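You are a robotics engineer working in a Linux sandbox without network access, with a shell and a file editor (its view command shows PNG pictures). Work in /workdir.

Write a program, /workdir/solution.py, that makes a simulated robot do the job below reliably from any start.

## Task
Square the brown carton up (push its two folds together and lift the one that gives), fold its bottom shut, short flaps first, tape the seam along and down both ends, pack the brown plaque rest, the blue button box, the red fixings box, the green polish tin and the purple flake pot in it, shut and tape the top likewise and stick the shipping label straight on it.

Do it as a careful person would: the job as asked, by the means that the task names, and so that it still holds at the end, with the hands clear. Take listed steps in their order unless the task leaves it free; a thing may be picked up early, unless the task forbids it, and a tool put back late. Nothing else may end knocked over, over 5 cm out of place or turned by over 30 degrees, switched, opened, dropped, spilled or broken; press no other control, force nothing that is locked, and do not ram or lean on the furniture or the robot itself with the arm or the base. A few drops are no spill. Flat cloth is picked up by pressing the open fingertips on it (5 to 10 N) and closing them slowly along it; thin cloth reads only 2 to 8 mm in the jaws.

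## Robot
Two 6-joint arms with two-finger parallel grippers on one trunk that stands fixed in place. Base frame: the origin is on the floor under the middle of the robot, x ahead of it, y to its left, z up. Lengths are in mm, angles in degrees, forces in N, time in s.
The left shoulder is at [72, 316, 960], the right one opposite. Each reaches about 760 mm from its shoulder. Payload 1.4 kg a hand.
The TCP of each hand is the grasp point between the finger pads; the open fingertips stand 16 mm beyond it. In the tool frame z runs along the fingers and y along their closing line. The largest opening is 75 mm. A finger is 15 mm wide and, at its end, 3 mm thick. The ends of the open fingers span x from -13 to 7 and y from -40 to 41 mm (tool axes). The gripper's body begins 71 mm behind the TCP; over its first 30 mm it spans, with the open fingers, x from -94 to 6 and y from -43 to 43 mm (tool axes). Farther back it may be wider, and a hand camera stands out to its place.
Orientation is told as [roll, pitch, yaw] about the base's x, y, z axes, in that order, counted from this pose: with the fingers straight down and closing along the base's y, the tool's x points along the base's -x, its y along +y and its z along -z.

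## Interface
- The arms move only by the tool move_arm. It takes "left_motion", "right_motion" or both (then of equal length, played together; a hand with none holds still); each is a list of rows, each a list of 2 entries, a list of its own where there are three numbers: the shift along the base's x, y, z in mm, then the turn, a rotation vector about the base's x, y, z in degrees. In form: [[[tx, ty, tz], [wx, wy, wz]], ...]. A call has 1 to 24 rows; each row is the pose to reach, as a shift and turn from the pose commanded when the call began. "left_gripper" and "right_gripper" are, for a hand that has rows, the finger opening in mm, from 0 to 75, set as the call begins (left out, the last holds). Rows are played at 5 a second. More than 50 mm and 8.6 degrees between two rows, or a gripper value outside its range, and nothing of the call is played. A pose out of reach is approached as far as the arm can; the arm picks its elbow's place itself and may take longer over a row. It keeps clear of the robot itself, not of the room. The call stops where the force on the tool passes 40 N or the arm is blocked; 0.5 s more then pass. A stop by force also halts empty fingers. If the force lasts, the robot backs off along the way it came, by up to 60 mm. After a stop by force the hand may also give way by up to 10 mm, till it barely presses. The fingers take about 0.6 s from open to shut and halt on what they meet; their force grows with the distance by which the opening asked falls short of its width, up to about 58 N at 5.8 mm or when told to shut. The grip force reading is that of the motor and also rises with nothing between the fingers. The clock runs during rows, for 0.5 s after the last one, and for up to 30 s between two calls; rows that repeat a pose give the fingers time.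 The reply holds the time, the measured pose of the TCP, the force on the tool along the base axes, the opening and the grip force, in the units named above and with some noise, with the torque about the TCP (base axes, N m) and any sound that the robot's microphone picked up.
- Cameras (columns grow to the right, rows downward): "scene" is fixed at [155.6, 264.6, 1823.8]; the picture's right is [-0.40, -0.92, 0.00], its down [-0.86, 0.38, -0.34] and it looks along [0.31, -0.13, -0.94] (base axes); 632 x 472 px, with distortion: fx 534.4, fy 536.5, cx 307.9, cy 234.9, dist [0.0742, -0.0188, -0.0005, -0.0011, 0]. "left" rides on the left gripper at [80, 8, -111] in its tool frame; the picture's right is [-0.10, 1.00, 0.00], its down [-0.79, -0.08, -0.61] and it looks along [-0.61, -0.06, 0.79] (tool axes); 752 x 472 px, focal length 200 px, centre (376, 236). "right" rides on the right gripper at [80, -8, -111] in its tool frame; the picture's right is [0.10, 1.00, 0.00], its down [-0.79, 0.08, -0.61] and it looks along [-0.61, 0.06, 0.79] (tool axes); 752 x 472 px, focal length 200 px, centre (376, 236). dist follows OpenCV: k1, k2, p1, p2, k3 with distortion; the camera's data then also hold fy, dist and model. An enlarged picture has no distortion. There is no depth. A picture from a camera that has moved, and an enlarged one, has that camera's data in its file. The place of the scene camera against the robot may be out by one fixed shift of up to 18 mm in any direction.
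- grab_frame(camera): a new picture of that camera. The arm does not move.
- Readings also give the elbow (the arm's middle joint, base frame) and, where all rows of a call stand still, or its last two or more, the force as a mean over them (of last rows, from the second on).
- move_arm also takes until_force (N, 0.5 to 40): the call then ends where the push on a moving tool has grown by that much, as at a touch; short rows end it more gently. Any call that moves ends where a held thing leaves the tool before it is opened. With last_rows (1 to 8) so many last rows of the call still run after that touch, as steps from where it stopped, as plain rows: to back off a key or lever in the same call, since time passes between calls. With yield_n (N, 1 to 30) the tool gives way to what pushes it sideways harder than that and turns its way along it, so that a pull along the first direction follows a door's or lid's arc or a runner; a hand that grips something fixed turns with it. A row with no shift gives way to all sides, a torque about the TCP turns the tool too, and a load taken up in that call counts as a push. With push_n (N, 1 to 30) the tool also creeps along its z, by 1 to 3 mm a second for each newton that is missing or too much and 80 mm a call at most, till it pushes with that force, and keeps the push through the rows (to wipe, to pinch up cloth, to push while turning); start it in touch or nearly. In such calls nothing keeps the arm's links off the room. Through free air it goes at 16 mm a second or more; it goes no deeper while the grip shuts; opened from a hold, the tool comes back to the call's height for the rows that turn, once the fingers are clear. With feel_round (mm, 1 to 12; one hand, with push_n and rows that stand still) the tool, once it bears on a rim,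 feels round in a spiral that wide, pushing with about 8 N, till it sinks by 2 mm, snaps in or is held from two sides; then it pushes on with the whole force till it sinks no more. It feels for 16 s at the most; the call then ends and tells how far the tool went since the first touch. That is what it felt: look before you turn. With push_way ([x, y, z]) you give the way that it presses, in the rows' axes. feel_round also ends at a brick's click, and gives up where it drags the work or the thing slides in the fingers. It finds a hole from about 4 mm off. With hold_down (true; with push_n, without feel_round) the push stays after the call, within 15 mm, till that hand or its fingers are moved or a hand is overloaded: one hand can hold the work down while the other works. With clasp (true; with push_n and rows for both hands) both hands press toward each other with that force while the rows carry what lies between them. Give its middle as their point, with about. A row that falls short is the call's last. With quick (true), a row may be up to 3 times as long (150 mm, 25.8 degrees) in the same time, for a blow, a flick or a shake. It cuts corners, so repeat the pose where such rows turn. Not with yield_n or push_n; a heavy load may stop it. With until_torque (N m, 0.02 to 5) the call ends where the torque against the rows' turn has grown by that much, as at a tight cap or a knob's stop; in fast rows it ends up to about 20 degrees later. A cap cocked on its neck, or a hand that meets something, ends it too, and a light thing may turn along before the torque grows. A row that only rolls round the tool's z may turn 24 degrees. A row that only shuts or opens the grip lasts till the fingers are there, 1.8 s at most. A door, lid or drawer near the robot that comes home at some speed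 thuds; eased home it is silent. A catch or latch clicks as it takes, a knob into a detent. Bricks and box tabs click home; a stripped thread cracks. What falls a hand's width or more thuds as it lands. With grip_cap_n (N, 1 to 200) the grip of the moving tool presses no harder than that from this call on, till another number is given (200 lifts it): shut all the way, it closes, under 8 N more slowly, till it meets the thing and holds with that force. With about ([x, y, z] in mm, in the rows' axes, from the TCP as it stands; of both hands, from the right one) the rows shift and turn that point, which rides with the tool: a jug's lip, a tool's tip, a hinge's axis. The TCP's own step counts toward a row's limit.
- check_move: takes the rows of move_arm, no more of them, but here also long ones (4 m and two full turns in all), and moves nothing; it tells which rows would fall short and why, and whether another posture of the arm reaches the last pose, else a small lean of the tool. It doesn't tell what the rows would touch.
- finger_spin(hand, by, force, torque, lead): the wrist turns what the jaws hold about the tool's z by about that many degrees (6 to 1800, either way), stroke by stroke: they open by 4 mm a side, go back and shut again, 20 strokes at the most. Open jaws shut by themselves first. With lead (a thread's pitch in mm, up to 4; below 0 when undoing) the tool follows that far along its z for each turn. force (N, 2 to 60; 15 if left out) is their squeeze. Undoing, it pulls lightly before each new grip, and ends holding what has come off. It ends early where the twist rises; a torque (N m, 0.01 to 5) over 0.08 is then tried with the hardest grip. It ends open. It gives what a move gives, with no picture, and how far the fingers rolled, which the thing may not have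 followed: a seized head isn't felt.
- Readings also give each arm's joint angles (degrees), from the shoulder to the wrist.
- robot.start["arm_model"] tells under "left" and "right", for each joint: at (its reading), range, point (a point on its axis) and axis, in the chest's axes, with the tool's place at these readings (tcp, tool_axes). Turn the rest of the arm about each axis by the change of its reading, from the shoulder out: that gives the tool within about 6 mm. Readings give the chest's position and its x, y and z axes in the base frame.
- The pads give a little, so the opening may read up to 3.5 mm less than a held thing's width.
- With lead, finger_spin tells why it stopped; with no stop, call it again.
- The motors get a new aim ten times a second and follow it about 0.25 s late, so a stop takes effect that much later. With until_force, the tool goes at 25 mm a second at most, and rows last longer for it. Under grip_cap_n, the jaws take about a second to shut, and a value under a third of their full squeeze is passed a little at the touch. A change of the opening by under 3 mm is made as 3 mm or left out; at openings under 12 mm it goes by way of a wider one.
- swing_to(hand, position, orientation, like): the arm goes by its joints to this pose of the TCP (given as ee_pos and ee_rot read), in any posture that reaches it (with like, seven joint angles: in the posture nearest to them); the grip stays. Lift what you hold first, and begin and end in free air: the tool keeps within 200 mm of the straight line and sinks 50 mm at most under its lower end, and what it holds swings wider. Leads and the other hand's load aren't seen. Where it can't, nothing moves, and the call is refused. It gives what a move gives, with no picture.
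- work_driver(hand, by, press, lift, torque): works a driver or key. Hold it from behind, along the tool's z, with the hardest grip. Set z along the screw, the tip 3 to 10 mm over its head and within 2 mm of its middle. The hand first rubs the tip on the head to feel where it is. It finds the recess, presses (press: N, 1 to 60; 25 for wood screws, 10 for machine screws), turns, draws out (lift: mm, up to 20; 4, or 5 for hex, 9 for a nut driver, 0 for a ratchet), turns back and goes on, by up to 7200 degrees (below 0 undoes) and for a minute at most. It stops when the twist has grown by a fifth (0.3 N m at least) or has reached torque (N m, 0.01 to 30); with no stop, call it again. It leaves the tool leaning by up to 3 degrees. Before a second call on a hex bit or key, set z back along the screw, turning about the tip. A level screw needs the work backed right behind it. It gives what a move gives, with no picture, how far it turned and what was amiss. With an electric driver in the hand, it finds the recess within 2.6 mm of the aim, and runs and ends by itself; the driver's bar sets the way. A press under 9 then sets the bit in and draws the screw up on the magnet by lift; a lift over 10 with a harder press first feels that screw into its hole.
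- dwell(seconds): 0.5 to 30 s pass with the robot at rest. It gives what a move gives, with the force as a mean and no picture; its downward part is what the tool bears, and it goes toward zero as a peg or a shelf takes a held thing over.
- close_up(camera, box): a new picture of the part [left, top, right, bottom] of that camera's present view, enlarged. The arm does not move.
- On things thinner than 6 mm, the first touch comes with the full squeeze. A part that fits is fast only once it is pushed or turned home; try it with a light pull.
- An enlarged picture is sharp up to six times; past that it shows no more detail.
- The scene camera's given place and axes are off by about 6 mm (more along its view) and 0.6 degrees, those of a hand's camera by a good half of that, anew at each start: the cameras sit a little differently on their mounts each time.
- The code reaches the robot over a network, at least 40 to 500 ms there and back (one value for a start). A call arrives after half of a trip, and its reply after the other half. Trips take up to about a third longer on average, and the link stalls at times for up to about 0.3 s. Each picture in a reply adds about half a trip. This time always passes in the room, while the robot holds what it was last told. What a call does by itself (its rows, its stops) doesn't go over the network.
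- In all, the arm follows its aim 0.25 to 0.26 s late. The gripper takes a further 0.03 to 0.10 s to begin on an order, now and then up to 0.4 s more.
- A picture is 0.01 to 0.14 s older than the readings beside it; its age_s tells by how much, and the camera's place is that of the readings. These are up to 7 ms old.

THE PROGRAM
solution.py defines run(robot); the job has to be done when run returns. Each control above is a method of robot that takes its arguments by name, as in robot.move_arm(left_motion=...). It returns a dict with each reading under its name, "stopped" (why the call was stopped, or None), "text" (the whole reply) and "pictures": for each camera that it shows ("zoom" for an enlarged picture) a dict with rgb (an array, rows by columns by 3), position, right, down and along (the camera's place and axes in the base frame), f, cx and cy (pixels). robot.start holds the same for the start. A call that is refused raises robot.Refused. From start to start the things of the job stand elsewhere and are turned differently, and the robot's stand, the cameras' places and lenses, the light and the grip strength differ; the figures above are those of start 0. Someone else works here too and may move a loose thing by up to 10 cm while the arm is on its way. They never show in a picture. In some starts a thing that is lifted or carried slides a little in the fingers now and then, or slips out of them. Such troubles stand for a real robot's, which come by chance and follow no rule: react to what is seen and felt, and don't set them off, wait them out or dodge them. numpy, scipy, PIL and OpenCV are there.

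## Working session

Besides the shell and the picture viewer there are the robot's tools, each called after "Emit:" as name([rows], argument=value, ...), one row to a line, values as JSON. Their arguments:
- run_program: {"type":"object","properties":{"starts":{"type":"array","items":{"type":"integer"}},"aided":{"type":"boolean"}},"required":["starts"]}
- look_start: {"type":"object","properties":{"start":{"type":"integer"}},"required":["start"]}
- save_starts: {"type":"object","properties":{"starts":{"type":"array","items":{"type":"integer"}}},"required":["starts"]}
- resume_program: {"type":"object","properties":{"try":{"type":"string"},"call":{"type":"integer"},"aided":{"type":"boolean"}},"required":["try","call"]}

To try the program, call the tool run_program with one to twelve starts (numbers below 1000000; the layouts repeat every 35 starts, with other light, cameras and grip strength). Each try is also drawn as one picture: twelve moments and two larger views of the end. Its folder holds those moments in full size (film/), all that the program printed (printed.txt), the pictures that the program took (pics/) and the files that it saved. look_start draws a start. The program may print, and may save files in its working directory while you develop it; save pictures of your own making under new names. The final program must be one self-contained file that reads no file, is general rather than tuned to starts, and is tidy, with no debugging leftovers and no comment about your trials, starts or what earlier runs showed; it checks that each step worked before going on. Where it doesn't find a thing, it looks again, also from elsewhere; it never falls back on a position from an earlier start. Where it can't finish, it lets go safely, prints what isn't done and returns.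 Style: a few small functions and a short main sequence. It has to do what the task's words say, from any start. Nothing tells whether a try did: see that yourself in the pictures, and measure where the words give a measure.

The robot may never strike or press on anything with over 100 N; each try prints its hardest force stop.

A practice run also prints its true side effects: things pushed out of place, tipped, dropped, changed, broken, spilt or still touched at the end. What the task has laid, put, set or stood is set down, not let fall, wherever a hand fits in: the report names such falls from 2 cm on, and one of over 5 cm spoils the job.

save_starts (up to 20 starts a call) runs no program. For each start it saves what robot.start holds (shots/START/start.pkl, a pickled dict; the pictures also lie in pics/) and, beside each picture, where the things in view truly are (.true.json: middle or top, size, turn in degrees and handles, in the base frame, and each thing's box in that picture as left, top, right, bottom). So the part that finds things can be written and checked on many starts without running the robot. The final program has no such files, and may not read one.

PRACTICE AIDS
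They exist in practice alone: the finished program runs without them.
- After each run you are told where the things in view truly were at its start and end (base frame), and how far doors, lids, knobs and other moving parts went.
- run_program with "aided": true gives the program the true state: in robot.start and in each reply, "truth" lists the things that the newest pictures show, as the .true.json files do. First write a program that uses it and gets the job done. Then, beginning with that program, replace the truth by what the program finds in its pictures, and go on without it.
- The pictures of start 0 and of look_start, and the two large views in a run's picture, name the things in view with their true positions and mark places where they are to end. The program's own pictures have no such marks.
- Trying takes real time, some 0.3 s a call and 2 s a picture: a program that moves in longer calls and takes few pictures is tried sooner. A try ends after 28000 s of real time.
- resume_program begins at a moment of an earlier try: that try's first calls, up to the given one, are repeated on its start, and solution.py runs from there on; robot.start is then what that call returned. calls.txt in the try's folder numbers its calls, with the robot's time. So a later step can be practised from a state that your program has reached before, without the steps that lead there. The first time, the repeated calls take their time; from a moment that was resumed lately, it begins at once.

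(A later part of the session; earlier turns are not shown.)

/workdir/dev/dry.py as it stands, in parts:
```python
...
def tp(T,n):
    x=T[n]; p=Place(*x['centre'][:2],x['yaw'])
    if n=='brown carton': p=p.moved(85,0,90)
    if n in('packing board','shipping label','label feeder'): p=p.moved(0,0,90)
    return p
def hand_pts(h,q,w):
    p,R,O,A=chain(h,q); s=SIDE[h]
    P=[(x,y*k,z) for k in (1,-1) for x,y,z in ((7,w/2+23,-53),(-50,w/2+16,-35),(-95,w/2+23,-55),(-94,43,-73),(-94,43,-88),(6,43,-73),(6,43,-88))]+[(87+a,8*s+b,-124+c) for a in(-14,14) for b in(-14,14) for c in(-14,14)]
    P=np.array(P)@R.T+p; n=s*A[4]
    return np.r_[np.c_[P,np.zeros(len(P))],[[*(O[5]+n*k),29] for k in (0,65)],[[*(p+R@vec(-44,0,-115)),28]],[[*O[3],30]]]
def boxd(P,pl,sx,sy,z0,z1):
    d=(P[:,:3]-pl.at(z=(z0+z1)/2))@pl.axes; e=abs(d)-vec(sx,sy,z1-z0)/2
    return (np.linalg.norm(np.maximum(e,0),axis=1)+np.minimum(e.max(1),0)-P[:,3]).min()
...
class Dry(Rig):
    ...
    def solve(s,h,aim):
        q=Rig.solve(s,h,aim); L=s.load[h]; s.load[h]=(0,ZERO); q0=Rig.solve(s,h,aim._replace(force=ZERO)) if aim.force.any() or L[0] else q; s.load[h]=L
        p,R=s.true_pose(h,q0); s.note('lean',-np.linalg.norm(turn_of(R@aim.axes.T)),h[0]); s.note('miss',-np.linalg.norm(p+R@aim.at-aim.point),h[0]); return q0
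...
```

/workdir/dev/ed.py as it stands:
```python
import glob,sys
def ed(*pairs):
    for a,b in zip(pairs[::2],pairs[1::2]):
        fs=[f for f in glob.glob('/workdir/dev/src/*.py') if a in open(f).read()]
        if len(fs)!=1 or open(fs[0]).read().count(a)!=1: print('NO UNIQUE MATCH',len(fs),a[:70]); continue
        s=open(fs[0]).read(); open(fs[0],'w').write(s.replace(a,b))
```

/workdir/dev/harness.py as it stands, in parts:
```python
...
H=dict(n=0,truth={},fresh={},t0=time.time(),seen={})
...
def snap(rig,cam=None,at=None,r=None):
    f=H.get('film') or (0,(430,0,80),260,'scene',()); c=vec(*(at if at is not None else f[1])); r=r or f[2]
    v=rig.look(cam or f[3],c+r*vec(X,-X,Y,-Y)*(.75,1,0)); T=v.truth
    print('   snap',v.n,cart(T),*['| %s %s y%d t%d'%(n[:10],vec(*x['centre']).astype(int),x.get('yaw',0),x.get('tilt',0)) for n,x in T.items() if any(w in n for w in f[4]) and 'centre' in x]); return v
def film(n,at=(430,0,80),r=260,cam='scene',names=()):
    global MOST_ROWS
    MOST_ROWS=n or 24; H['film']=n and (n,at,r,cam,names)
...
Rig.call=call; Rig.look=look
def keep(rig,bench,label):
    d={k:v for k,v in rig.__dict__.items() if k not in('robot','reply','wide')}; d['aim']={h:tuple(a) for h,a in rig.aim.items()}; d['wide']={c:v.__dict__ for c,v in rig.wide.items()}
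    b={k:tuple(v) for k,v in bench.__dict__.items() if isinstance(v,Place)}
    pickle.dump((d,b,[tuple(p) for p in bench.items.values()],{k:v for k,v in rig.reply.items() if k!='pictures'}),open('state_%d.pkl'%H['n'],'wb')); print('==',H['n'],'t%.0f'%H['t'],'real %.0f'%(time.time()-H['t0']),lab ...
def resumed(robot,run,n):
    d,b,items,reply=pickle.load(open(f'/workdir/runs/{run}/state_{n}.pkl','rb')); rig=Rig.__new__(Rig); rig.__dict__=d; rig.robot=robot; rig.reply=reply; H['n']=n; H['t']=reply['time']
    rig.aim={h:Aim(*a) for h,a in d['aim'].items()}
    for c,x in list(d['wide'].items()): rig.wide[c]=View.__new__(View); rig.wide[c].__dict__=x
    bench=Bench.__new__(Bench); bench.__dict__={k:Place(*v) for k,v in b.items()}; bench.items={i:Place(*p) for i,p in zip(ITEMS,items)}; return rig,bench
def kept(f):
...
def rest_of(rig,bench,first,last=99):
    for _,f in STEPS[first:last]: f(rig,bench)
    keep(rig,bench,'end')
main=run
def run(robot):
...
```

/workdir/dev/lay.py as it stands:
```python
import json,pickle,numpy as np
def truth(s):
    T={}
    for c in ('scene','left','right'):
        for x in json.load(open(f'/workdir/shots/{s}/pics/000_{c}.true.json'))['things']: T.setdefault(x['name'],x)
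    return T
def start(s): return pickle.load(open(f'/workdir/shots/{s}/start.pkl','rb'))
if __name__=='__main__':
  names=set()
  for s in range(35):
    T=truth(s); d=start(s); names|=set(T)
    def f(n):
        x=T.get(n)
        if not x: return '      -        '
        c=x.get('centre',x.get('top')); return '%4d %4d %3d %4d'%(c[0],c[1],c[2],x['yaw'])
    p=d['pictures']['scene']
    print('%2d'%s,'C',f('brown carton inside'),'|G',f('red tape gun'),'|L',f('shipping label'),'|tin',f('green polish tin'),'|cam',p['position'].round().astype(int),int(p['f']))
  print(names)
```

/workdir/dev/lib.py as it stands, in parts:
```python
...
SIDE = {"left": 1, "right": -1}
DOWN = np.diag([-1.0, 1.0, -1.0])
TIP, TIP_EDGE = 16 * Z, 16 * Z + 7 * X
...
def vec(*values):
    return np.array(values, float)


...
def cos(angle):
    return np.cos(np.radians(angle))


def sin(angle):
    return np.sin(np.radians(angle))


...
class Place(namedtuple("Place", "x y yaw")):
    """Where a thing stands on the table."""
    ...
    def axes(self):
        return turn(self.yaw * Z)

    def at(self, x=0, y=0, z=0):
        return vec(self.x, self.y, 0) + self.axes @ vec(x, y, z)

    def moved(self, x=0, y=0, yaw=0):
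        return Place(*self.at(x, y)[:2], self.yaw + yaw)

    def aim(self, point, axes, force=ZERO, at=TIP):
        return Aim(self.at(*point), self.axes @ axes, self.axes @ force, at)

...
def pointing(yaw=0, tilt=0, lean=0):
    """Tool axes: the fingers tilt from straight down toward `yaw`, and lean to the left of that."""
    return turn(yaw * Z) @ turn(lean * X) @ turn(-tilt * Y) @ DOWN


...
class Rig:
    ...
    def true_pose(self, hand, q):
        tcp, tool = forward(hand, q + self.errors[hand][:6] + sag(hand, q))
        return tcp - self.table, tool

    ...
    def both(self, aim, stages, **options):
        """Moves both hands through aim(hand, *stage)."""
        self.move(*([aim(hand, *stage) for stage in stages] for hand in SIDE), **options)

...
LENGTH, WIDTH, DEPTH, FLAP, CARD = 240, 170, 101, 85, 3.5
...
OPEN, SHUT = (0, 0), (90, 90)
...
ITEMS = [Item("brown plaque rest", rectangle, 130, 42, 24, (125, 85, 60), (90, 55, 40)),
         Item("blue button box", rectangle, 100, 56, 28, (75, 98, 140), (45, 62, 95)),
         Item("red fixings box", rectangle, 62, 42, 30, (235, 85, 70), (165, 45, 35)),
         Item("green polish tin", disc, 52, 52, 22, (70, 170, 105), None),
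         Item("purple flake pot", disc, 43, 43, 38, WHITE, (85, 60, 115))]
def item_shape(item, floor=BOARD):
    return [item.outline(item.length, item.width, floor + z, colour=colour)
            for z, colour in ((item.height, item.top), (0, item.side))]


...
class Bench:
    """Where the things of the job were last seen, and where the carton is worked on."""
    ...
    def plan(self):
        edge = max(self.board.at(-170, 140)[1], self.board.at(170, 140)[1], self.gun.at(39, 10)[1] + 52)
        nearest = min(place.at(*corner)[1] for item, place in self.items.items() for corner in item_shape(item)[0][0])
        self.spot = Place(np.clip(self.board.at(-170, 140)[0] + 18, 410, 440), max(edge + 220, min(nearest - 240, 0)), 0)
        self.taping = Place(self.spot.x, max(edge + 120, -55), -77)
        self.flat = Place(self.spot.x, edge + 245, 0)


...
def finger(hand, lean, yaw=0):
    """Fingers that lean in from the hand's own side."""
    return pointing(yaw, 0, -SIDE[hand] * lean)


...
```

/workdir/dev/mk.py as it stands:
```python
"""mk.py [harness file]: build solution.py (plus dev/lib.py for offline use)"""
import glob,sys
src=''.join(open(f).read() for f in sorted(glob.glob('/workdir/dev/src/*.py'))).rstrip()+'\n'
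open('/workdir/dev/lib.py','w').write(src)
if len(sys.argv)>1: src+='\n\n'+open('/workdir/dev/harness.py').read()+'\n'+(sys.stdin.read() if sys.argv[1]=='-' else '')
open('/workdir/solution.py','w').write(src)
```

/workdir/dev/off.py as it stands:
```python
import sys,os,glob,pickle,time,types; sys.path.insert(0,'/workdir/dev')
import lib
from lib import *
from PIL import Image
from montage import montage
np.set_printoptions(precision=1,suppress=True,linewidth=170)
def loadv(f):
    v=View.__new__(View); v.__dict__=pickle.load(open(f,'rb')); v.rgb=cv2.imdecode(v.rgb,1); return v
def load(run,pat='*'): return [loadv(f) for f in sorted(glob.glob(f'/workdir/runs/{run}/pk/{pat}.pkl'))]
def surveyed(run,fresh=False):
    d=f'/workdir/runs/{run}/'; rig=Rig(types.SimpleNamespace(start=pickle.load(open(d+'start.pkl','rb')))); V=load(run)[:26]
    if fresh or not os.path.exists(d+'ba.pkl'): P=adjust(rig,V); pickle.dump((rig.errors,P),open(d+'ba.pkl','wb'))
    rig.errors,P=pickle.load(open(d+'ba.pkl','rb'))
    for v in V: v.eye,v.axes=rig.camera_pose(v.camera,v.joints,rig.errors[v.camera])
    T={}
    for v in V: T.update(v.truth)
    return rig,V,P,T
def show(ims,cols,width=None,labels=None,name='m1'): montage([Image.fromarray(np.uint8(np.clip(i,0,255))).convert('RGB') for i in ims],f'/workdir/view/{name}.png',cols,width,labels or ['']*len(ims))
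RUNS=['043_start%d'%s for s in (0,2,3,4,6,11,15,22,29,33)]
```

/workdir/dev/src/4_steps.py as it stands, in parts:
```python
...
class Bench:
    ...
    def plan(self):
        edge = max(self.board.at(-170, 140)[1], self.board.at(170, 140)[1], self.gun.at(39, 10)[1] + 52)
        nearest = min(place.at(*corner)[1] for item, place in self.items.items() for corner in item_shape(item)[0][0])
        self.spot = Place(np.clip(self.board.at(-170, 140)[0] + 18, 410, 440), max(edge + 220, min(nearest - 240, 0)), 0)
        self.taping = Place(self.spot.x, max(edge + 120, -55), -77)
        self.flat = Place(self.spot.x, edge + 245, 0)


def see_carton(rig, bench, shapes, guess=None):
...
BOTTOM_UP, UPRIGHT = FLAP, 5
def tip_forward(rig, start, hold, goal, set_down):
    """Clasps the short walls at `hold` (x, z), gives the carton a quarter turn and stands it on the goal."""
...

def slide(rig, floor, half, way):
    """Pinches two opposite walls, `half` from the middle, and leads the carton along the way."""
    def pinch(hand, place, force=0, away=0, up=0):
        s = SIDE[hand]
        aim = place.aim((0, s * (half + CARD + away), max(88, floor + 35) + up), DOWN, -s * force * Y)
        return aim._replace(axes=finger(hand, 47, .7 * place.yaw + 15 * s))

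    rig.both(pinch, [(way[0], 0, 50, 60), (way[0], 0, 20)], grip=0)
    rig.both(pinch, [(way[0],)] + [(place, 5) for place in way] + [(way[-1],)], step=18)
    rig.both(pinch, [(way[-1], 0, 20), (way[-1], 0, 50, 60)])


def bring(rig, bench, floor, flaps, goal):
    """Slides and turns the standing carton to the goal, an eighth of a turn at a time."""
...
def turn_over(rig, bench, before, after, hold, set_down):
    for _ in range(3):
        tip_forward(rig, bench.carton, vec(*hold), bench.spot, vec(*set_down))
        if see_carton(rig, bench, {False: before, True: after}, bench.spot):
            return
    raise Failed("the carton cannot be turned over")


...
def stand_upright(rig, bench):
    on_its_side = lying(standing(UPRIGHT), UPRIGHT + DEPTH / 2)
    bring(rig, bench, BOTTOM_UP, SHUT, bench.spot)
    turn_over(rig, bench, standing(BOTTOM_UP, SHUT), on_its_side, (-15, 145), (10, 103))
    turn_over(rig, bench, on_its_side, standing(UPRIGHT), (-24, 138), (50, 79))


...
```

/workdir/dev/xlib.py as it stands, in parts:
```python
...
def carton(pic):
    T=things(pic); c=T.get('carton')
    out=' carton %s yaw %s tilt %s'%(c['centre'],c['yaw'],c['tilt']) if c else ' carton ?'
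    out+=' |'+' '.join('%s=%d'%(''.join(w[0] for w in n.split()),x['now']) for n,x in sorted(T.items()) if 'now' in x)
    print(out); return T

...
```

Emit:
resume_program(try="044_start29", call=77, aided=true)

```text
start 29: the program ran to its end; ended at 223 s after 22 calls; force stops 0; side effects: carton right is still touched; carton left is still touched; picture: runs/048_start29/film.png
truly, at the start (base frame, mm): brown carton middle [428.0, 80.0, 742.0], turned -85.0 degrees; brown plaque rest middle [417.0, 469.0, 767.0], turned 58.0 degrees; brown carton inside top [383.0, 76.0, 828.0], turned -85.0 degrees; blue button box middle [598.0, 305.0, 769.0], turned 58.0 degrees; red fixings box middle [570.0, 422.0, 770.0], turned 58.0 degrees; green polish tin middle [460.0, 396.0, 766.0], turned 58.0 degrees; purple flake pot middle [512.0, 334.0, 774.0], turned 58.0 degrees; shipping label middle [463.0, -480.0, 830.0], turned -92.0 degrees; label feeder middle [489.0, -481.0, 792.0], turned -92.0 degrees; packing board middle [510.0, -410.0, 747.0], turned -92.0 degrees; red tape gun middle [511.0, -325.0, 784.0], turned -2.0 degrees; brown carton right bottom flap middle [357.0, -133.0, 745.0], turned to -0.0 degrees (shut 90.0, open 0.0); brown carton back bottom flap middle [350.0, -98.0, 752.0], turned to 0.0 degrees (shut 90.0, open 0.0); brown carton right wall middle [447.0, -125.0, 745.0], turned to 2.0 degrees (shut 90.0, open 0.0); brown carton back wall middle [444.0, -89.0, 752.0], turned to 178.0 degrees (shut 90.0, open 0.0); order board middle [522.0, 392.0, 747.0], turned 58.0 degrees
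truly, at the end (base frame, mm): brown carton middle [421.0, -10.0, 747.0], turned -91.0 degrees; brown plaque rest middle [417.0, 469.0, 767.0], turned 58.0 degrees; blue button box middle [598.0, 305.0, 769.0], turned 58.0 degrees; red fixings box middle [570.0, 422.0, 770.0], turned 58.0 degrees; green polish tin middle [460.0, 396.0, 766.0], turned 58.0 degrees; purple flake pot middle [512.0, 334.0, 774.0], turned 58.0 degrees; shipping label middle [463.0, -480.0, 830.0], turned -92.0 degrees; brown carton right wall middle [418.0, -132.0, 839.0], turned to 87.1 degrees (shut 90.0, open 0.0); brown carton left wall middle [424.0, 112.0, 829.0], turned to 87.1 degrees (shut 90.0, open 0.0); brown carton right bottom flap middle [328.0, -130.0, 839.0], turned to 0.0 degrees (shut 90.0, open 0.0); brown carton left bottom flap middle [334.0, 114.0, 829.0], turned to -0.0 degrees (shut 90.0, open 0.0); brown carton right top flap middle [508.0, -134.0, 839.0], turned to 0.0 degrees (shut 90.0, open 0.0); brown carton left top flap middle [514.0, 109.0, 829.0], turned to 0.6 degrees (shut 90.0, open 0.0); brown carton back wall middle [421.0, -10.0, 921.0], turned to 92.9 degrees (shut 90.0, open 0.0); brown carton back bottom flap middle [327.0, -8.0, 921.0], turned to 0.0 degrees (shut 90.0, open 0.0); brown carton back top flap middle [515.0, -12.0, 921.0], turned to 0.0 degrees (shut 90.0, open 0.0)
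truly, parts that move: brown carton right bottom flap turns from 90 (shut) to 0 (open) degrees: -0 at the start, -0 to -0 on the way, 0 at the end; brown carton back bottom flap turns from 90 (shut) to 0 (open) degrees: 0 at the start, 0 to 0 on the way, 0 at the end; brown carton right wall turns from 90 (shut) to 0 (open) degrees: 2 at the start, 2 to 91.1 on the way, 87.1 at the end; brown carton back wall turns from 90 (shut) to 0 (open) degrees: 178 at the start, 88.9 to 178 on the way, 92.9 at the end; brown carton left bottom flap turns from 90 (shut) to 0 (open) degrees: -0 at the start, -0 to -0 on the way, -0 at the end; brown carton left wall turns from 90 (shut) to 0 (open) degrees: 90.5 at the start, 87.1 to 91.1 on the way, 87.1 at the end; brown carton right top flap turns from 90 (shut) to 0 (open) degrees: -0 at the start, -0 to -0 on the way, 0 at the end; brown carton left top flap turns from 90 (shut) to 0 (open) degrees: 0.6 at the start, 0.6 to 0.6 on the way, 0.6 at the end
```

```bash
cd /workdir; ./L | cut -c1-170 | tail -42
```

```text
## 048_start29
    . 78 t205 main:1215 l [410 136 130] e[ 0  3 -8] F[-1  1  2] w44 r [ 406 -166  133] e[ 1 -2 -5] F[-1  0  1] w44
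    . 79 t207 main:1216 l [405 104 137] e[-4 -4 -1] F[ 1 11  0] w44 r [ 404 -133  137] e[-2  5 -1] F[ -1 -10   2] w44
    . 80 t209 main:1218 l [413 120 205] e[ 3 -3  0] F[ 1  8 -4] w44 r [ 410 -118  206] e[0 5 1] F[ 0 -9 -3] w44
   snap 81  true [409 -10 893] rw91 | left wall [416 111 892] y0 t0 | right wall [ 402 -132  894] y0 t0
    . 82 t211 main:1219 l [462 118 199] e[ 2 -5 -1] F[-2 10 -1] w44 r [ 464 -118  200] e[4 5 0] F[-3 -9  0] w44
   snap 83  true [437 -11 899] yaw -92 tilt 44 rw90 | left wall [442 110 898] y0 t0 | right wall [ 433 -133  901] y0 t0
    . 84 t214 main:1220 l [410 119 145] e[ 0 -4 -5] F[0 9 2] w44 r [ 411 -119  146] e[ 1  5 -4] F[ 0 -9  0] w44
   snap 85  true [424 -11 837] rw90 | left wall [429 111 837] y0 t0 | right wall [ 420 -133  838] y0 t0
53
    . 86 t215 main:1221 l [409 120 145] e[-1 -4 -5] F[ 3 11 -4] w44 r [ 408 -118  147] e[-2  5 -3] F[  1 -10  -3] w44
   snap 87  true [421 -10 836] rw89 | left wall [427 111 835] y0 t0 | right wall [ 416 -132  837] y0 t0
48
    . 88 t216 main:1221 l [408 120 144] e[-2 -4 -6] F[ 2 10 -3] w44 r [ 406 -119  147] e[-4  5 -3] F[ 2 -9 -3] w44
   snap 89  true [420 -10 836] rw89 | left wall [426 111 835] y0 t0 | right wall [ 415 -132  837] y0 t0
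44
    . 90 t218 main:1221 l [407 118 145] e[-3 -5 -5] F[ 1  9 -3] w44 r [ 407 -119  147] e[-3  4 -3] F[  2 -10  -1] w44
   snap 91  true [420 -11 833] rw88 | right wall [ 416 -133  837] y0 t0 | left wall [424 111 829] y0 t0
40
    . 92 t219 main:1221 l [407 118 146] e[-3 -5 -4] F[ 2 10 -2] w44 r [ 408 -119  148] e[-2  5 -2] F[ 1 -8 -2] w44
   snap 93  true [421 -11 832] rw88 | right wall [ 417 -133  836] y0 t0 | left wall [425 111 829] y0 t0
35
    . 94 t220 main:1221 l [407 118 147] e[-3 -5 -3] F[ 1 10 -1] w44 r [ 408 -118  147] e[-2  5 -3] F[ 2 -9 -2] w44
   snap 95  true [420 -10 832] rw88 | right wall [ 417 -132  835] y0 t0 | left wall [424 111 829] y0 t0
30
    . 96 t222 main:1221 l [407 118 148] e[-3 -5 -2] F[ 3  8 -2] w44 r [ 410 -118  152] e[0 5 2] F[ 1 -8 -2] w44
   snap 97  true [421 -10 833] rw87 | right wall [ 419 -132  838] y0 t0 | left wall [424 111 829] y0 t0
24
    . 98 t223 main:1221 l [409 118 152] e[-1 -5  2] F[ 1  8 -2] w44 r [ 410 -118  153] e[0 6 3] F[ 2 -8 -2] w44
   snap 99  true [421 -10 834] rw87 | right wall [ 418 -132  839] y0 t0 | left wall [424 112 829] y0 t0
10:49:05
```

```bash
cd /workdir/dev; python - <<'E'
s=open('harness.py').read()
s=s.replace("def keep(rig,bench,label):\n","def keep(rig,bench,label):\n    H['rb']=rig,bench\n")
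s=s.replace("for i,p in zip(ITEMS,items)}; return rig,bench","for i,p in zip(ITEMS,items)}; H['rb']=rig,bench; return rig,bench")
s=s.replace("    keep(rig,bench,'end')\n","")
s+="    if 'rb' in H: keep(*H['rb'],'end')\n"
open('harness.py','w').write(s)
E
python mk.py - <<'E'
def clasp(hand, place, point, pitch, spread, force=8, away=0):
        s = SIDE[hand]
        return place.aim((point[0], s * (LENGTH / 2 + CARD + away), point[1]), pointing(90 * s, -spread, s * pitch),
                         -s * force * Y, TIP_EDGE)
def main(robot):
    rig,bench=resumed(robot,'044_start29',77); start=bench.carton; goal=bench.spot; hold=vec(0,138); set_down=vec(50,136)
    rig.both(clasp, [(start, hold + (0, 60), -50, 50, 0, 60), (start, hold, -68, 24, 0, 25)], grip=44)
    rig.both(clasp, [(start, hold, -68, 24, 0), (start, hold, -68, 24)], step=15, rest=2)
    film(24,(430,0,150),220,names=('left wall','right wall'))
    for i,sp in enumerate((24,30,35,39,42,45,48,52,58)): print(sp); rig.both(clasp, [(start,(0,158+2*i),-68,sp)], step=25)
E
```

```text
(no output)
```

Emit:
resume_program(try="044_start29", call=77, aided=true)

```text
start 29: the program ran to its end; ended at 219 s after 20 calls; force stops 0; side effects: carton right is still touched; carton left is still touched; picture: runs/049_start29/film.png
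truly, at the start (base frame, mm): brown carton middle [428.0, 80.0, 742.0], turned -85.0 degrees; brown plaque rest middle [417.0, 469.0, 767.0], turned 58.0 degrees; brown carton inside top [383.0, 76.0, 828.0], turned -85.0 degrees; blue button box middle [598.0, 305.0, 769.0], turned 58.0 degrees; red fixings box middle [570.0, 422.0, 770.0], turned 58.0 degrees; green polish tin middle [460.0, 396.0, 766.0], turned 58.0 degrees; purple flake pot middle [512.0, 334.0, 774.0], turned 58.0 degrees; shipping label middle [463.0, -480.0, 830.0], turned -92.0 degrees; label feeder middle [489.0, -481.0, 792.0], turned -92.0 degrees; packing board middle [510.0, -410.0, 747.0], turned -92.0 degrees; red tape gun middle [511.0, -325.0, 784.0], turned -2.0 degrees; brown carton right bottom flap middle [357.0, -133.0, 745.0], turned to -0.0 degrees (shut 90.0, open 0.0); brown carton back bottom flap middle [350.0, -98.0, 752.0], turned to 0.0 degrees (shut 90.0, open 0.0); brown carton right wall middle [447.0, -125.0, 745.0], turned to 2.0 degrees (shut 90.0, open 0.0); brown carton back wall middle [444.0, -89.0, 752.0], turned to 178.0 degrees (shut 90.0, open 0.0); order board middle [522.0, 392.0, 747.0], turned 58.0 degrees
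truly, at the end (base frame, mm): brown plaque rest middle [417.0, 469.0, 767.0], turned 58.0 degrees; blue button box middle [598.0, 305.0, 769.0], turned 58.0 degrees; red fixings box middle [570.0, 422.0, 770.0], turned 58.0 degrees; green polish tin middle [460.0, 396.0, 766.0], turned 58.0 degrees; purple flake pot middle [512.0, 334.0, 774.0], turned 58.0 degrees; shipping label middle [463.0, -480.0, 830.0], turned -92.0 degrees; brown carton left wall middle [420.0, 96.0, 832.0], turned to 89.8 degrees (shut 90.0, open 0.0); brown carton right wall middle [410.0, -147.0, 831.0], turned to 89.8 degrees (shut 90.0, open 0.0); brown carton left bottom flap middle [330.0, 100.0, 833.0], turned to -0.0 degrees (shut 90.0, open 0.0); brown carton right bottom flap middle [321.0, -144.0, 831.0], turned to 0.0 degrees (shut 90.0, open 0.0); brown carton left top flap middle [510.0, 93.0, 832.0], turned to 0.6 degrees (shut 90.0, open 0.0); brown carton right top flap middle [500.0, -151.0, 830.0], turned to -0.0 degrees (shut 90.0, open 0.0); brown carton back wall middle [416.0, -26.0, 918.0], turned to 90.2 degrees (shut 90.0, open 0.0); brown carton back bottom flap middle [322.0, -23.0, 919.0], turned to 0.0 degrees (shut 90.0, open 0.0); brown carton back top flap middle [509.0, -30.0, 918.0], turned to 0.0 degrees (shut 90.0, open 0.0); brown carton front bottom flap middle [321.0, -21.0, 745.0], turned to 0.1 degrees (shut 90.0, open 0.0)
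truly, parts that move: brown carton right bottom flap turns from 90 (shut) to 0 (open) degrees: -0 at the start, -0 to -0 on the way, 0 at the end; brown carton back bottom flap turns from 90 (shut) to 0 (open) degrees: 0 at the start, 0 to 0 on the way, 0 at the end; brown carton right wall turns from 90 (shut) to 0 (open) degrees: 2 at the start, 2 to 90.5 on the way, 89.8 at the end; brown carton back wall turns from 90 (shut) to 0 (open) degrees: 178 at the start, 89.5 to 178 on the way, 90.2 at the end; brown carton left bottom flap turns from 90 (shut) to 0 (open) degrees: -0 at the start, -0 to -0 on the way, -0 at the end; brown carton left wall turns from 90 (shut) to 0 (open) degrees: 90.5 at the start, 89.7 to 90.5 on the way, 89.8 at the end; brown carton right top flap turns from 90 (shut) to 0 (open) degrees: -0 at the start, -0 to -0 on the way, -0 at the end; brown carton left top flap turns from 90 (shut) to 0 (open) degrees: 0.6 at the start, 0.6 to 0.6 on the way, 0.6 at the end
```

```bash
cd /workdir; ./L | cut -c1-170 | tail -42
```

```text
## 049_start29
    . 78 t206 main:1216 l [402 130 128] e[ -8  -4 -10] F[0 0 1] w44 r [ 397 -160  128] e[ -8   4 -10] F[0 0 1] w44
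    . 79 t207 main:1217 l [407 103 140] e[-3 -5  2] F[ 0  8 -1] w44 r [ 404 -133  137] e[-2  6 -1] F[-1 -8  0] w44
24
    . 80 t208 main:1219 l [409 103 167] e[-1 -6  9] F[ 2  7 -2] w44 r [ 408 -134  164] e[2 5 6] F[-1 -6 -1] w44
   snap 81  true [415 -26 829] rw89 | right wall [ 410 -148  829] y0 t0 | left wall [420  96 829] y0 t0
30
    . 82 t209 main:1219 l [408 105 161] e[-2 -4  1] F[-1  6  0] w44 r [ 407 -134  163] e[1 4 3] F[-2 -5  1] w44
   snap 83  true [415 -25 829] rw90 | left wall [420  96 829] y0 t0 | right wall [ 410 -147  829] y0 t0
35
    . 84 t211 main:1219 l [409 104 164] e[-1 -4  2] F[-2  5  2] w44 r [ 408 -134  165] e[2 5 3] F[-2 -6  1] w44
   snap 85  true [415 -25 829] rw90 | left wall [420  96 829] y0 t0 | right wall [ 410 -147  829] y0 t0
39
    . 86 t212 main:1219 l [411 105 166] e[ 1 -4  2] F[0 7 1] w44 r [ 408 -134  166] e[2 4 2] F[-2 -6  1] w44
   snap 87  true [415 -25 829] rw90 | left wall [420  96 829] y0 t0 | right wall [ 410 -147  829] y0 t0
42
    . 88 t213 main:1219 l [411 104 168] e[ 1 -4  2] F[-1  6  1] w44 r [ 407 -134  167] e[1 4 1] F[-2 -6  0] w44
   snap 89  true [415 -25 829] rw90 | left wall [420  96 829] y0 t0 | right wall [ 410 -147  829] y0 t0
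45
    . 90 t214 main:1219 l [411 104 169] e[ 1 -5  1] F[-1  7  2] w44 r [ 408 -135  168] e[2 4 0] F[ 0 -6  0] w44
   snap 91  true [415 -26 829] rw89 | left wall [420  96 829] y0 t0 | right wall [ 410 -148  829] y0 t0
48
    . 92 t216 main:1219 l [411 104 170] e[ 1 -5  0] F[-1  6  2] w44 r [ 408 -135  170] e[2 4 0] F[-1 -6  2] w44
   snap 93  true [414 -25 829] rw89 | left wall [420  96 829] y0 t0 | right wall [ 409 -147  829] y0 t0
52
    . 94 t217 main:1219 l [412 104 170] e[ 3 -4 -2] F[-2  7  1] w44 r [ 409 -134  170] e[ 4  4 -2] F[-2 -7  0] w44
   snap 95  true [415 -25 829] rw89 | left wall [421  97 830] y0 t0 | right wall [ 410 -147  829] y0 t0
58
    . 96 t218 main:1219 l [412 104 173] e[ 3 -4 -1] F[-1  8  0] w44 r [ 411 -135  172] e[ 5  4 -2] F[-2 -8  1] w44
   snap 97  true [415 -25 831] rw89 | left wall [420  96 832] y0 t0 | right wall [ 411 -147  831] y0 t0
== 97 t218 real 20 end
10:50:13
```

```bash
cd /workdir/dev; python mk.py - <<'E'
def pinch(hand, place, z, lean, force=6, away=0):
        s = SIDE[hand]
        return place.aim((0, s * (LENGTH / 2 + CARD + away), z), finger(hand,lean), -s * force * Y)
def main(robot):
    rig,bench=resumed(robot,'044_start29',77); start=bench.carton
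    rig.both(pinch, [(start,200,25,0,60), (start,130,25,0,20)], grip=0)
    rig.both(pinch, [(start,130,25,0), (start,130,25)], step=15, rest=2)
    for lean in (25,35,42,48,55,65):
        print(lean); rig.both(pinch, [(start,130,lean,0,3),(start,130,lean),(start,130,lean),(start,150,lean)], step=10); film(24,(430,0,150),220,names=('left wall','right wall')); snap(rig); film(0); rig.both(pinch, [(start,130,lean)], step=10)
E
```

```text
(no output)
```

Emit:
resume_program(try="044_start29", call=77, aided=true)

```text
start 29: the program ran to its end; ended at 225 s after 20 calls; force stops 0; side effects: carton right is still touched; carton left is still touched; picture: runs/050_start29/film.png
truly, at the start (base frame, mm): brown carton middle [428.0, 80.0, 742.0], turned -85.0 degrees; brown plaque rest middle [417.0, 469.0, 767.0], turned 58.0 degrees; brown carton inside top [383.0, 76.0, 828.0], turned -85.0 degrees; blue button box middle [598.0, 305.0, 769.0], turned 58.0 degrees; red fixings box middle [570.0, 422.0, 770.0], turned 58.0 degrees; green polish tin middle [460.0, 396.0, 766.0], turned 58.0 degrees; purple flake pot middle [512.0, 334.0, 774.0], turned 58.0 degrees; shipping label middle [463.0, -480.0, 830.0], turned -92.0 degrees; label feeder middle [489.0, -481.0, 792.0], turned -92.0 degrees; packing board middle [510.0, -410.0, 747.0], turned -92.0 degrees; red tape gun middle [511.0, -325.0, 784.0], turned -2.0 degrees; brown carton right bottom flap middle [357.0, -133.0, 745.0], turned to -0.0 degrees (shut 90.0, open 0.0); brown carton back bottom flap middle [350.0, -98.0, 752.0], turned to 0.0 degrees (shut 90.0, open 0.0); brown carton right wall middle [447.0, -125.0, 745.0], turned to 2.0 degrees (shut 90.0,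 open 0.0); brown carton back wall middle [444.0, -89.0, 752.0], turned to 178.0 degrees (shut 90.0, open 0.0); order board middle [522.0, 392.0, 747.0], turned 58.0 degrees
truly, at the end (base frame, mm): brown carton middle [415.0, -17.0, 742.0], turned -93.0 degrees; brown plaque rest middle [417.0, 469.0, 767.0], turned 58.0 degrees; blue button box middle [598.0, 305.0, 769.0], turned 58.0 degrees; red fixings box middle [570.0, 422.0, 770.0], turned 58.0 degrees; green polish tin middle [460.0, 396.0, 766.0], turned 58.0 degrees; purple flake pot middle [512.0, 334.0, 774.0], turned 58.0 degrees; shipping label middle [463.0, -480.0, 830.0], turned -92.0 degrees; brown carton left wall middle [421.0, 99.0, 829.0], turned to 86.0 degrees (shut 90.0, open 0.0); brown carton right wall middle [408.0, -145.0, 828.0], turned to 86.0 degrees (shut 90.0, open 0.0); brown carton left bottom flap middle [331.0, 104.0, 829.0], turned to -0.0 degrees (shut 90.0, open 0.0); brown carton right bottom flap middle [318.0, -140.0, 828.0], turned to 0.0 degrees (shut 90.0, open 0.0); brown carton right top flap middle [497.0, -150.0, 828.0], turned to -0.0 degrees (shut 90.0, open 0.0); brown carton left top flap middle [511.0, 93.0, 829.0], turned to 0.6 degrees (shut 90.0, open 0.0); brown carton back wall middle [414.0, -29.0, 915.0], turned to 94.0 degrees (shut 90.0, open 0.0); brown carton back bottom flap middle [320.0, -23.0, 915.0], turned to 0.0 degrees (shut 90.0, open 0.0); brown carton back top flap middle [508.0, -34.0, 915.0], turned to 0.0 degrees (shut 90.0, open 0.0)
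truly, parts that move: brown carton right bottom flap turns from 90 (shut) to 0 (open) degrees: -0 at the start, -0 to -0 on the way, 0 at the end; brown carton back bottom flap turns from 90 (shut) to 0 (open) degrees: 0 at the start, 0 to 0 on the way, 0 at the end; brown carton right wall turns from 90 (shut) to 0 (open) degrees: 2 at the start, 2 to 90.8 on the way, 86 at the end; brown carton back wall turns from 90 (shut) to 0 (open) degrees: 178 at the start, 89.2 to 178 on the way, 94 at the end; brown carton left bottom flap turns from 90 (shut) to 0 (open) degrees: -0 at the start, -0 to -0 on the way, -0 at the end; brown carton left wall turns from 90 (shut) to 0 (open) degrees: 90.5 at the start, 85.9 to 90.8 on the way, 86 at the end; brown carton right top flap turns from 90 (shut) to 0 (open) degrees: -0 at the start, -0 to -0 on the way, -0 at the end; brown carton left top flap turns from 90 (shut) to 0 (open) degrees: 0.6 at the start, 0.6 to 0.6 on the way, 0.6 at the end
```

```bash
cd /workdir; ./L | cut -c1-170 | tail -42
```

```text
## 050_start29
    . 78 t203 main:1215 l [407 131 135] e[-3  2  5] F[0 0 1] w0 r [ 401 -161  132] e[-5 -3  2] F[0 0 0] w0
    . 79 t205 main:1216 l [405 107 133] e[-4 -2  3] F[-4  8  0] w0 r [ 404 -135  131] e[-2  3  1] F[-3 -7  1] w0
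25
    . 80 t207 main:1218 l [407 107 147] e[-2 -1 -3] F[ 1  6 -3] w0 r [ 407 -135  147] e[ 1  3 -3] F[ 0 -5 -2] w0
   snap 81  true [414 -23 843] rw88 | right wall [ 408 -145  844] y0 t0 | left wall [420  98 843] y0 t0
    . 82 t208 main:1218 l [405 106 133] e[-5 -2  3] F[0 7 0] w0 r [ 403 -136  132] e[-2  3  2] F[ 0 -6  1] w0
35
    . 83 t210 main:1218 l [409 107 145] e[-1 -2 -5] F[ 0  5 -2] w0 r [ 406 -136  146] e[ 0  3 -4] F[ 0 -6 -2] w0
   snap 84  true [414 -24 844] rw88 | left wall [420  98 844] y0 t0 | right wall [ 408 -146  845] y0 t0
    . 85 t212 main:1218 l [405 108 131] e[-4 -1  1] F[1 7 0] w0 r [ 402 -134  132] e[-4  4  2] F[ 0 -7  1] w0
42
    . 86 t214 main:1218 l [409 106 144] e[-1 -2 -6] F[ 1  6 -2] w0 r [ 406 -136  146] e[ 0  3 -4] F[ 1 -6 -3] w0
   snap 87  true [415 -22 831] rw85 | right wall [ 410 -144  834] y0 t0 | left wall [420  99 829] y0 t0
    . 88 t215 main:1218 l [404 106 131] e[-6 -2  1] F[0 8 2] w0 r [ 402 -136  131] e[-4  3  1] F[ 0 -8  3] w0
48
    . 89 t217 main:1218 l [409 105 144] e[ 0 -3 -6] F[ 0  6 -3] w0 r [ 406 -137  144] e[ 0  2 -6] F[ 0 -5 -2] w0
   snap 90  true [416 -23 842] yaw -93 tilt 0 rw86 | left wall [422  98 843] y0 t0 | right wall [ 410 -145  842] y0 t0
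    . 91 t218 main:1218 l [405 106 130] e[-4 -2  0] F[0 7 1] w0 r [ 403 -136  129] e[-3  3 -1] F[ 0 -6  1] w0
55
    . 92 t220 main:1218 l [407 105 145] e[-3 -3 -5] F[ 1  5 -3] w0 r [ 405 -136  144] e[-1  3 -6] F[ 0 -5 -2] w0
   snap 93  true [414 -23 841] yaw -93 tilt 0 rw85 | left wall [422  99 842] y0 t0 | right wall [ 408 -145  842] y0 t0
    . 94 t221 main:1218 l [405 106 130] e[-5 -3  0] F[-1  6  3] w0 r [ 402 -136  130] e[-4  3  0] F[ 0 -6  4] w0
65
    . 95 t223 main:1218 l [408 106 145] e[-1 -3 -5] F[ 0  5 -2] w0 r [ 404 -136  144] e[-1  3 -6] F[ 0 -5 -3] w0
   snap 96  true [414 -22 842] yaw -93 tilt 0 rw86 | left wall [422  99 843] y0 t0 | right wall [ 407 -144  843] y0 t0
    . 97 t225 main:1218 l [406 105 130] e[-4 -3  0] F[0 9 2] w0 r [ 404 -136  129] e[-2  3 -1] F[-1 -8  1] w0
== 97 t225 real 24 end
10:51:49
```

```bash
cd /workdir/dev; python - <<'E'
from ed import ed
s=open('src/4_steps.py').read()
a=s.index("    def clasp(hand, place, point, pitch, spread"); b=s.index("def slide(")
s=s[:a]+'''    def clasp(hand, place, point, pitch, force=8, away=0, spread=53):
        s = SIDE[hand]
        return place.aim((point[0], s * (LENGTH / 2 + CARD + away), point[1]), pointing(90 * s, -spread, s * pitch),
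                         -s * force * Y, TIP_EDGE)

    rig.both(clasp, [(start, hold + (0, 60), -50, 0, 60, 40), (start, hold + (0, 8), -68, 0, 20, 40)], grip=44)
    rig.both(clasp, [(start, hold, -68, 0), (start, hold, -68)], step=15, rest=2)
    rig.both(clasp, [(start, hold + (0, 40), -68), (goal, (0, 205), -53), (goal, (set_down[0], 205), -23),
                     (goal, set_down + (0, 30), 16)], step=25)
    rig.both(clasp, [(goal, set_down, 16)], step=10, rest=2)
    rig.both(clasp, [(goal, set_down, 16, 0), (goal, set_down + (0, 10), 16, 0, 10, 35)], step=15)
    rig.both(clasp, [(goal, set_down + (0, 80), 10, 0, 55, 45)])


'''+s[b:]
open('src/4_steps.py','w').write(s)
ed("tip_forward(rig, bench.carton, vec(*hold), bench.spot, vec(*set_down))","tip_forward(rig, bench.carton, vec(*hold), bench.flat, vec(*set_down))",
"{False: before, True: after}, bench.spot)","{False: before, True: after}, bench.flat)",
"bring(rig, bench, BOTTOM_UP, SHUT, bench.spot)","bring(rig, bench, BOTTOM_UP, SHUT, bench.spot)",
"(-24, 138), (50, 79)","(-34, 138), (50, 89)")
E
python mk.py; time python dry.py turn1 upright bring
```

```text
turn1      | gap(6): 11#16r:roll 11#31r:roll 11#25r:roll 11#14r:roll | lean(22): -7#33l -6#10l -5#14r -5#6r
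bringB     | lean(35): -21#11l -17#33l -17#10l -16#26l
upright    | gap(31): -12#12r:roll -11#13r:roll -9#9r:roll -9#20r:roll | lean(35): -21#11l -17#33l -17#10l -16#26l
bringU     | lean(35): -19#11l -15#33l -15#10l -14#26l
real	0m28.057s
user	0m48.935s
sys	0m0.112s
```

```bash
cd /workdir/dev; python dry.py 12 upright | cut -c1-150; python dry.py 29 bringU | cut -c1-150;  python dry.py 11 bringU | cut -c1-150; python - <<'E'
import sys; sys.argv=['x']
from dry import *
for n in range(35):
    T=lay.truth(n); b=Bench.__new__(Bench); b.label=tp(T,'shipping label'); b.board=b.label.moved(45,72); b.gun=b.label.moved(43,157); b.items={i:tp(T,i.name) for i in ITEMS}; b.plan()
    C=np.array([p.at(*c) for i,p in b.items.items() for c in item_shape(i)[0][0]]); near=C[(C[:,0]<b.spot.x+110)][:,1].min(initial=999)
    print(n,'spot',vec(*b.spot[:2]).round(),'flat',round(b.flat.y),'tap',round(b.taping.y),'roll',(b.gun.at(39,10)-b.spot.at())[:2].round(),'yaw',round(b.board.yaw),'item',round(near-b.spot.y),round(C[:,1].min()-b.spot.y))
E
```

```text
12 upright r [ 508. -130.  180.] q [ 5. 56. 44. 76. 42. -5.] lean -11 gap 63 l:plate pt19
12 upright l [533.  91. 180.] q [ 8. 56. 44. 65. 41.  5.] lean -15 gap 91 r:plate pt21
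12 upright l [511.  70. 120.] q [12. 63. 44. 65. 43.  2.] lean -11 gap 38 r:plate pt19
12 upright l [497.  55. 120.] q [14. 63. 44. 67. 43.  2.] lean -6 gap 42 r:plate pt19
12 upright l [497.  55. 120.] q [14. 63. 44. 67. 43.  2.] lean -5 gap 47 r:plate pt19
12 upright l [497.  55. 120.] q [14. 63. 44. 67. 43.  2.] lean -5 gap 47 r:plate pt19
12 upright r [ 420. -176.  103.] q [-8. 48. 94. 63. 40. 78.] lean 0 gap 0 r:roll pt3
12 upright r [ 420. -176.  103.] q [-8. 48. 94. 63. 40. 78.] lean 0 gap 0 r:roll pt3
12 upright r [ 420. -186.  113.] q [-5. 41. 90. 68. 56. 84.] lean 0 gap 3 r:roll pt2
12 upright r [ 460. -176.  119.] q [-7. 53. 79. 72. 39. 79.] lean 0 gap 0 r:roll pt2
12 upright r [ 460. -176.   89.] q [-7. 57. 80. 68. 39. 79.] lean 0 gap -12 r:roll pt3
12 upright r [ 460. -176.   89.] q [-7. 57. 80. 68. 39. 79.] lean 0 gap -12 r:roll pt3
12 upright r [ 460. -186.   99.] q [-4. 51. 75. 72. 56. 85.] lean 0 gap -5 r:roll pt2
29 bringU l [497.  87.  88.] q [10. 67. 44. 69. 43. -5.] lean -4 gap 28 r:plate pt19
29 bringU l [497.  87.  88.] q [10. 67. 44. 69. 43. -5.] lean -4 gap 28 r:plate pt19
29 bringU l [497.  87.  88.] q [10. 67. 44. 69. 43. -5.] lean -4 gap 28 r:plate pt19
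29 bringU l [511. 101.  88.] q [ 8. 67. 44. 67. 43. -4.] lean -7 gap 19 r:plate pt19
29 bringU l [533. 123. 148.] q [ 5. 60. 44. 67. 42. -2.] lean -13 gap 23 r:plate pt19
29 bringU r [508. -98. 148.] q [ 9. 60. 44. 71. 42. -2.] lean -8 gap 64 l:plate pt21
29 bringU r [487. -77.  88.] q [12. 67. 44. 70. 43. -5.] lean -5 gap 36 l:plate pt21
11 bringU l [527.  87.  88.] q [ 9. 67. 44. 61. 43.  1.] lean -10 gap 54 r:plate pt19
11 bringU l [527.  87.  88.] q [ 9. 67. 44. 61. 43.  1.] lean -10 gap 54 r:plate pt19
11 bringU l [527.  87.  88.] q [ 9. 67. 44. 61. 43.  1.] lean -10 gap 54 r:plate pt19
11 bringU l [541. 101.  88.] q [ 8. 67. 44. 59. 43.  1.] lean -13 gap 41 r:plate pt19
11 bringU l [563. 123. 148.] q [ 5. 60. 44. 59. 42.  4.] lean -19 gap 46 r:plate pt18
11 bringU r [538. -98. 148.] q [ 8. 60. 44. 63. 42.  3.] lean -14 gap 81 l:plate pt21
11 bringU r [517. -77.  88.] q [11. 67. 44. 63. 43.  0.] lean -11 gap 64 l:plate pt21
11 bringU r [503. -63.  88.] q [13. 67. 44. 64. 43.  0.] lean -6 gap 71 l:plate pt21
11 bringU r [503. -63.  88.] q [13. 67. 44. 64. 43.  0.] lean -5 gap 78 l:plate pt21
11 bringU r [503. -63.  88.] q [13. 67. 44. 64. 43.  0.] lean -5 gap 78 l:plate pt21
0 spot [410.  35.] flat 60 tap -55 roll [ 131. -272.] yaw 2 item 399 298
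1 spot [410.   0.] flat -64 tap -55 roll [ 136. -361.] yaw -1 item 243 243
2 spot [410.   0.] flat -59 tap -55 roll [ -16. -360.] yaw -3 item 246 246
3 spot [410. -13.] flat -48 tap -55 roll [ -17. -332.] yaw 0 item 242 240
4 spot [410.  28.] flat 53 tap -55 roll [ 122. -272.] yaw 2 item 381 313
5 spot [410.   0.] flat -34 tap -55 roll [ -21. -331.] yaw -2 item 305 281
6 spot [410.  -8.] flat -69 tap -55 roll [ 172. -358.] yaw -2 item 392 240
7 spot [410.  33.] flat 58 tap -55 roll [  68. -279.] yaw 6 item 267 267
8 spot [410.   2.] flat 27 tap -55 roll [ 189. -272.] yaw 0 item 281 273
9 spot [410.   0.] flat -26 tap -55 roll [ 116. -325.] yaw 4 item 315 258
10 spot [410.  55.] flat 80 tap -45 roll [ 131. -283.] yaw -5 item 944 241
11 spot [440.   0.] flat 8 tap -55 roll [ 199. -289.] yaw 3 item 285 285
12 spot [410. -32.] flat -53 tap -55 roll [  79. -318.] yaw 0 item 338 240
13 spot [410. -55.] flat -30 tap -55 roll [  75. -272.] yaw 1 item 258 239
14 spot [410. -95.] flat -70 tap -55 roll [  36. -279.] yaw -4 item 217 217
15 spot [410.   0.] flat -16 tap -55 roll [ -37. -313.] yaw 1 item 271 271
16 spot [410.   1.] flat 26 tap -55 roll [  19. -272.] yaw -1 item 286 239
17 spot [410.   0.] flat -4 tap -55 roll [ 130. -305.] yaw -3 item 282 282
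18 spot [410.  35.] flat 60 tap -55 roll [  83. -276.] yaw -3 item 251 251
19 spot [410. -55.] flat -58 tap -55 roll [  21. -301.] yaw 2 item 240 240
20 spot [410.   0.] flat -13 tap -55 roll [  88. -317.] yaw -4 item 264 264
21 spot [410.  17.] flat 42 tap -55 roll [  78. -279.] yaw -4 item 279 279
22 spot [410.  27.] flat 52 tap -55 roll [  77. -276.] yaw -3 item 281 259
23 spot [410.   2.] flat 27 tap -55 roll [ 121. -272.] yaw -1 item 339 238
24 spot [410. -72.] flat -53 tap -55 roll [ 135. -277.] yaw 1 item 1071 240
25 spot [410.  22.] flat 47 tap -55 roll [  29. -272.] yaw 0 item 360 299
26 spot [410.  38.] flat 63 tap -55 roll [ 132. -272.] yaw 1 item 368 260
27 spot [410.  22.] flat 47 tap -55 roll [ 179. -272.] yaw 0 item 353 353
28 spot [410.   0.] flat -6 tap -55 roll [ 115. -303.] yaw 2 item 329 258
29 spot [410.   0.] flat -19 tap -55 roll [ 141. -316.] yaw -2 item 313 248
30 spot [410.  28.] flat 53 tap -55 roll [  68. -272.] yaw -1 item 377 272
31 spot [410.  13.] flat 38 tap -55 roll [  24. -272.] yaw 2 item 245 245
32 spot [410.  22.] flat 47 tap -55 roll [ 129. -272.] yaw 0 item 330 284
33 spot [410.  59.] flat 84 tap -41 roll [  14. -274.] yaw 4 item 339 339
34 spot [410.  38.] flat 63 tap -55 roll [ 117. -276.] yaw 5 item 256 256
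```

```bash
cd /workdir/dev; python - <<'E'
import sys; sys.argv=['x']
from dry import *
rig=Rig(types.SimpleNamespace(start=lay.start(0)))
for lean,k,c in ((47,.7,15),(55,.7,15),(55,.85,8),(55,1,0),(60,.8,10),(60,.7,15),(66,.7,15)):
  out=[]
  for yaw in (-45,-22,0,22,45):
    A=[];Lo=[];Pl=[]
    for half in (85,120):
      for x,y in ((410,-95),(410,0),(410,59),(410,95),(440,0)):
        pl=Place(x,y,yaw); aim=pl.aim((0,half+3.5,92),DOWN)._replace(axes=finger('left',lean,k*yaw+c)); q=rig.solve('left',aim); p,R=rig.true_pose('left',q)
        A.append(np.degrees(np.arccos(-R[:,2]@pl.axes[:,1]))); P=hand_pts('left',q,0); P[:,2]-=740; Lo.append((P[:,2]-P[:,3]).min()); Pl.append(boxd(P,Place(0,0,0),280,800,100,160))
    out.append('%3d/%3d/%3d'%(max(A),min(Lo),min(Pl)))
  print(lean,k,c,*out,sep='  ')
E
```

```text
47  0.7  15   57/119/255   47/119/203   45/118/142   43/117/ 76   43/117/ 30
55  0.7  15   52/111/259   40/111/203   37/110/137   35/109/ 67   35/109/ 13
55  0.85  8   53/111/263   36/111/223   35/110/151   35/109/ 72   35/109/ 13
55  1  0   54/114/268   39/112/238   35/110/169   35/109/ 79   35/109/ 14
60  0.8  10   50/102/260   32/102/217   31/101/146   30/100/ 68   30/100/  9
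60  0.7  15   49/103/257   36/102/203   33/101/136   31/100/ 64   30/100/  9
66  0.7  15   47/ 93/253   31/ 92/203   28/ 91/134   25/ 90/ 61   25/ 90/  5
```

```bash
cd /workdir/dev; python - <<'E'
from ed import ed
s=open('src/4_steps.py').read()
a=s.index("    def clasp(hand, place, point, pitch, force"); b=s.index("def slide(")
s=s[:a]+'''    def clasp(hand, place, point, pitch, force=8, away=0, spread=52):
        s = SIDE[hand]
        return place.aim((point[0], s * (LENGTH / 2 + CARD + away), point[1]), pointing(90 * s, -spread, s * pitch),
                         -s * force * Y, TIP_EDGE)

    # A low hold leaves the last degrees to the table, so that the hands stay above what lies beside the carton.
    short = np.interp(set_down[1], (100, 130), (18, 0))
    touch = set_down + (hold[1] * (cos(short) - 1) - set_down[1] * sin(short), hold[1] * sin(short))
    last = 22 - short
    rig.both(clasp, [(start, hold + (0, 60), -50, 0, 60, 40), (start, hold + (0, 8), -68, 0, 20, 40)], grip=44)
    rig.both(clasp, [(start, hold, -68, 0), (start, hold, -68)], step=15, rest=2)
    rig.both(clasp, [(start, hold + (0, 40), -68), (goal, (0, 205), -53), (goal, (touch[0], 205), -23),
                     (goal, touch + (0, 30), last)], step=25)
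    rig.both(clasp, [(goal, touch, last), (goal, set_down, last, 6)], step=10, rest=2)
    rig.both(clasp, [(goal, set_down, last, 0), (goal, set_down + (0, 10), last, 0, 10, 35)], step=15)
    rig.both(clasp, [(goal, set_down + (0, 80), 10, 0, 55, 45)])


'''+s[b:]
open('src/4_steps.py','w').write(s)
ed("tip_forward(rig, bench.carton, vec(*hold), bench.flat, vec(*set_down))","tip_forward(rig, bench.carton, vec(*hold), bench.turning, vec(*set_down))",
"{False: before, True: after}, bench.flat)","{False: before, True: after}, bench.turning)",
"(-34, 138), (50, 89)","(-41, 138), (50, 96)",
"""        self.flat = Place(self.spot.x, edge + 245, 0)
""","""        self.flat = Place(self.spot.x, edge + 245, 0)
        self.turning = Place(self.spot.x, max(self.spot.y, edge + 258), 0)
""","finger(hand, 47, .7 * place.yaw + 15 * s)","finger(hand, 55 - up / 4, .8 * place.yaw + 10 * s)","max(88, floor + 35)","max(92, floor + 35)")
E
python mk.py; time python dry.py turn1 upright bring;  python dry.py 14 upright | cut -c1-150 | tail -22
```

```text
turn1      | lean(18): -8#33l -7#10l -6#26l -6#34l
bringB     | lean(35): -27#11l -23#14l -22#24l -22#33l
upright    | gap(24): 2#13r:roll 4#28r:roll 4#16r:roll 4#19r:roll | lean(35): -27#11l -23#14l -22#24l -22#33l
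bringU     | gap(34): 2#14r:plate 2#24r:plate 3#3r:plate 3#6r:plate | lean(35): -25#11l -21#14l -20#24l -20#19l
14 upright r [ 463. -165.  120.] q [  1.  61.  52.  83.  38. -25.] lean -5 gap 60 l:plate pt21
14 upright r [ 473. -157.  120.] q [  2.  62.  48.  83.  40. -26.] lean -10 gap 50 l:plate pt21
14 upright r [ 473. -157.  120.] q [  2.  62.  48.  83.  40. -26.] lean -10 gap 50 l:plate pt21
14 upright r [ 473. -157.  120.] q [  2.  62.  48.  83.  40. -26.] lean -10 gap 50 l:plate pt21
14 upright r [ 487. -172.  120.] q [  0.  64.  45.  83.  40. -25.] lean -13 gap 40 l:plate pt21
14 upright r [ 508. -193.  180.] q [  1.  53.  44.  81.  51. -19.] lean -17 gap 48 l:plate pt21
14 upright l [533.  28. 180.] q [17. 55. 44. 57. 48.  8.] lean -23 gap 100 r:plate pt19
14 upright l [511.   7. 120.] q [17. 66. 44. 54. 34.  7.] lean -20 gap 21 r:plate pt19
14 upright l [497.  -7. 120.] q [18. 66. 44. 56. 34.  7.] lean -15 gap 27 r:plate pt19
14 upright l [497.  -7. 120.] q [18. 66. 44. 56. 34.  7.] lean -14 gap 33 r:plate pt19
14 upright l [497.  -7. 120.] q [18. 66. 44. 56. 34.  7.] lean -14 gap 33 r:plate pt19
14 upright l [479.   8. 120.] q [18. 66. 44. 64. 35.  5.] lean -8 gap 39 r:plate pt19
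14 upright r [ 420. -180.  103.] q [ -9.  43. 101.  52.  39.  77.] lean 0 gap 9 r:roll pt3
14 upright r [ 420. -180.  103.] q [ -9.  43. 101.  52.  39.  77.] lean 0 gap 9 r:roll pt3
real	0m46.111s
user	1m19.528s
sys	0m0.152s
```

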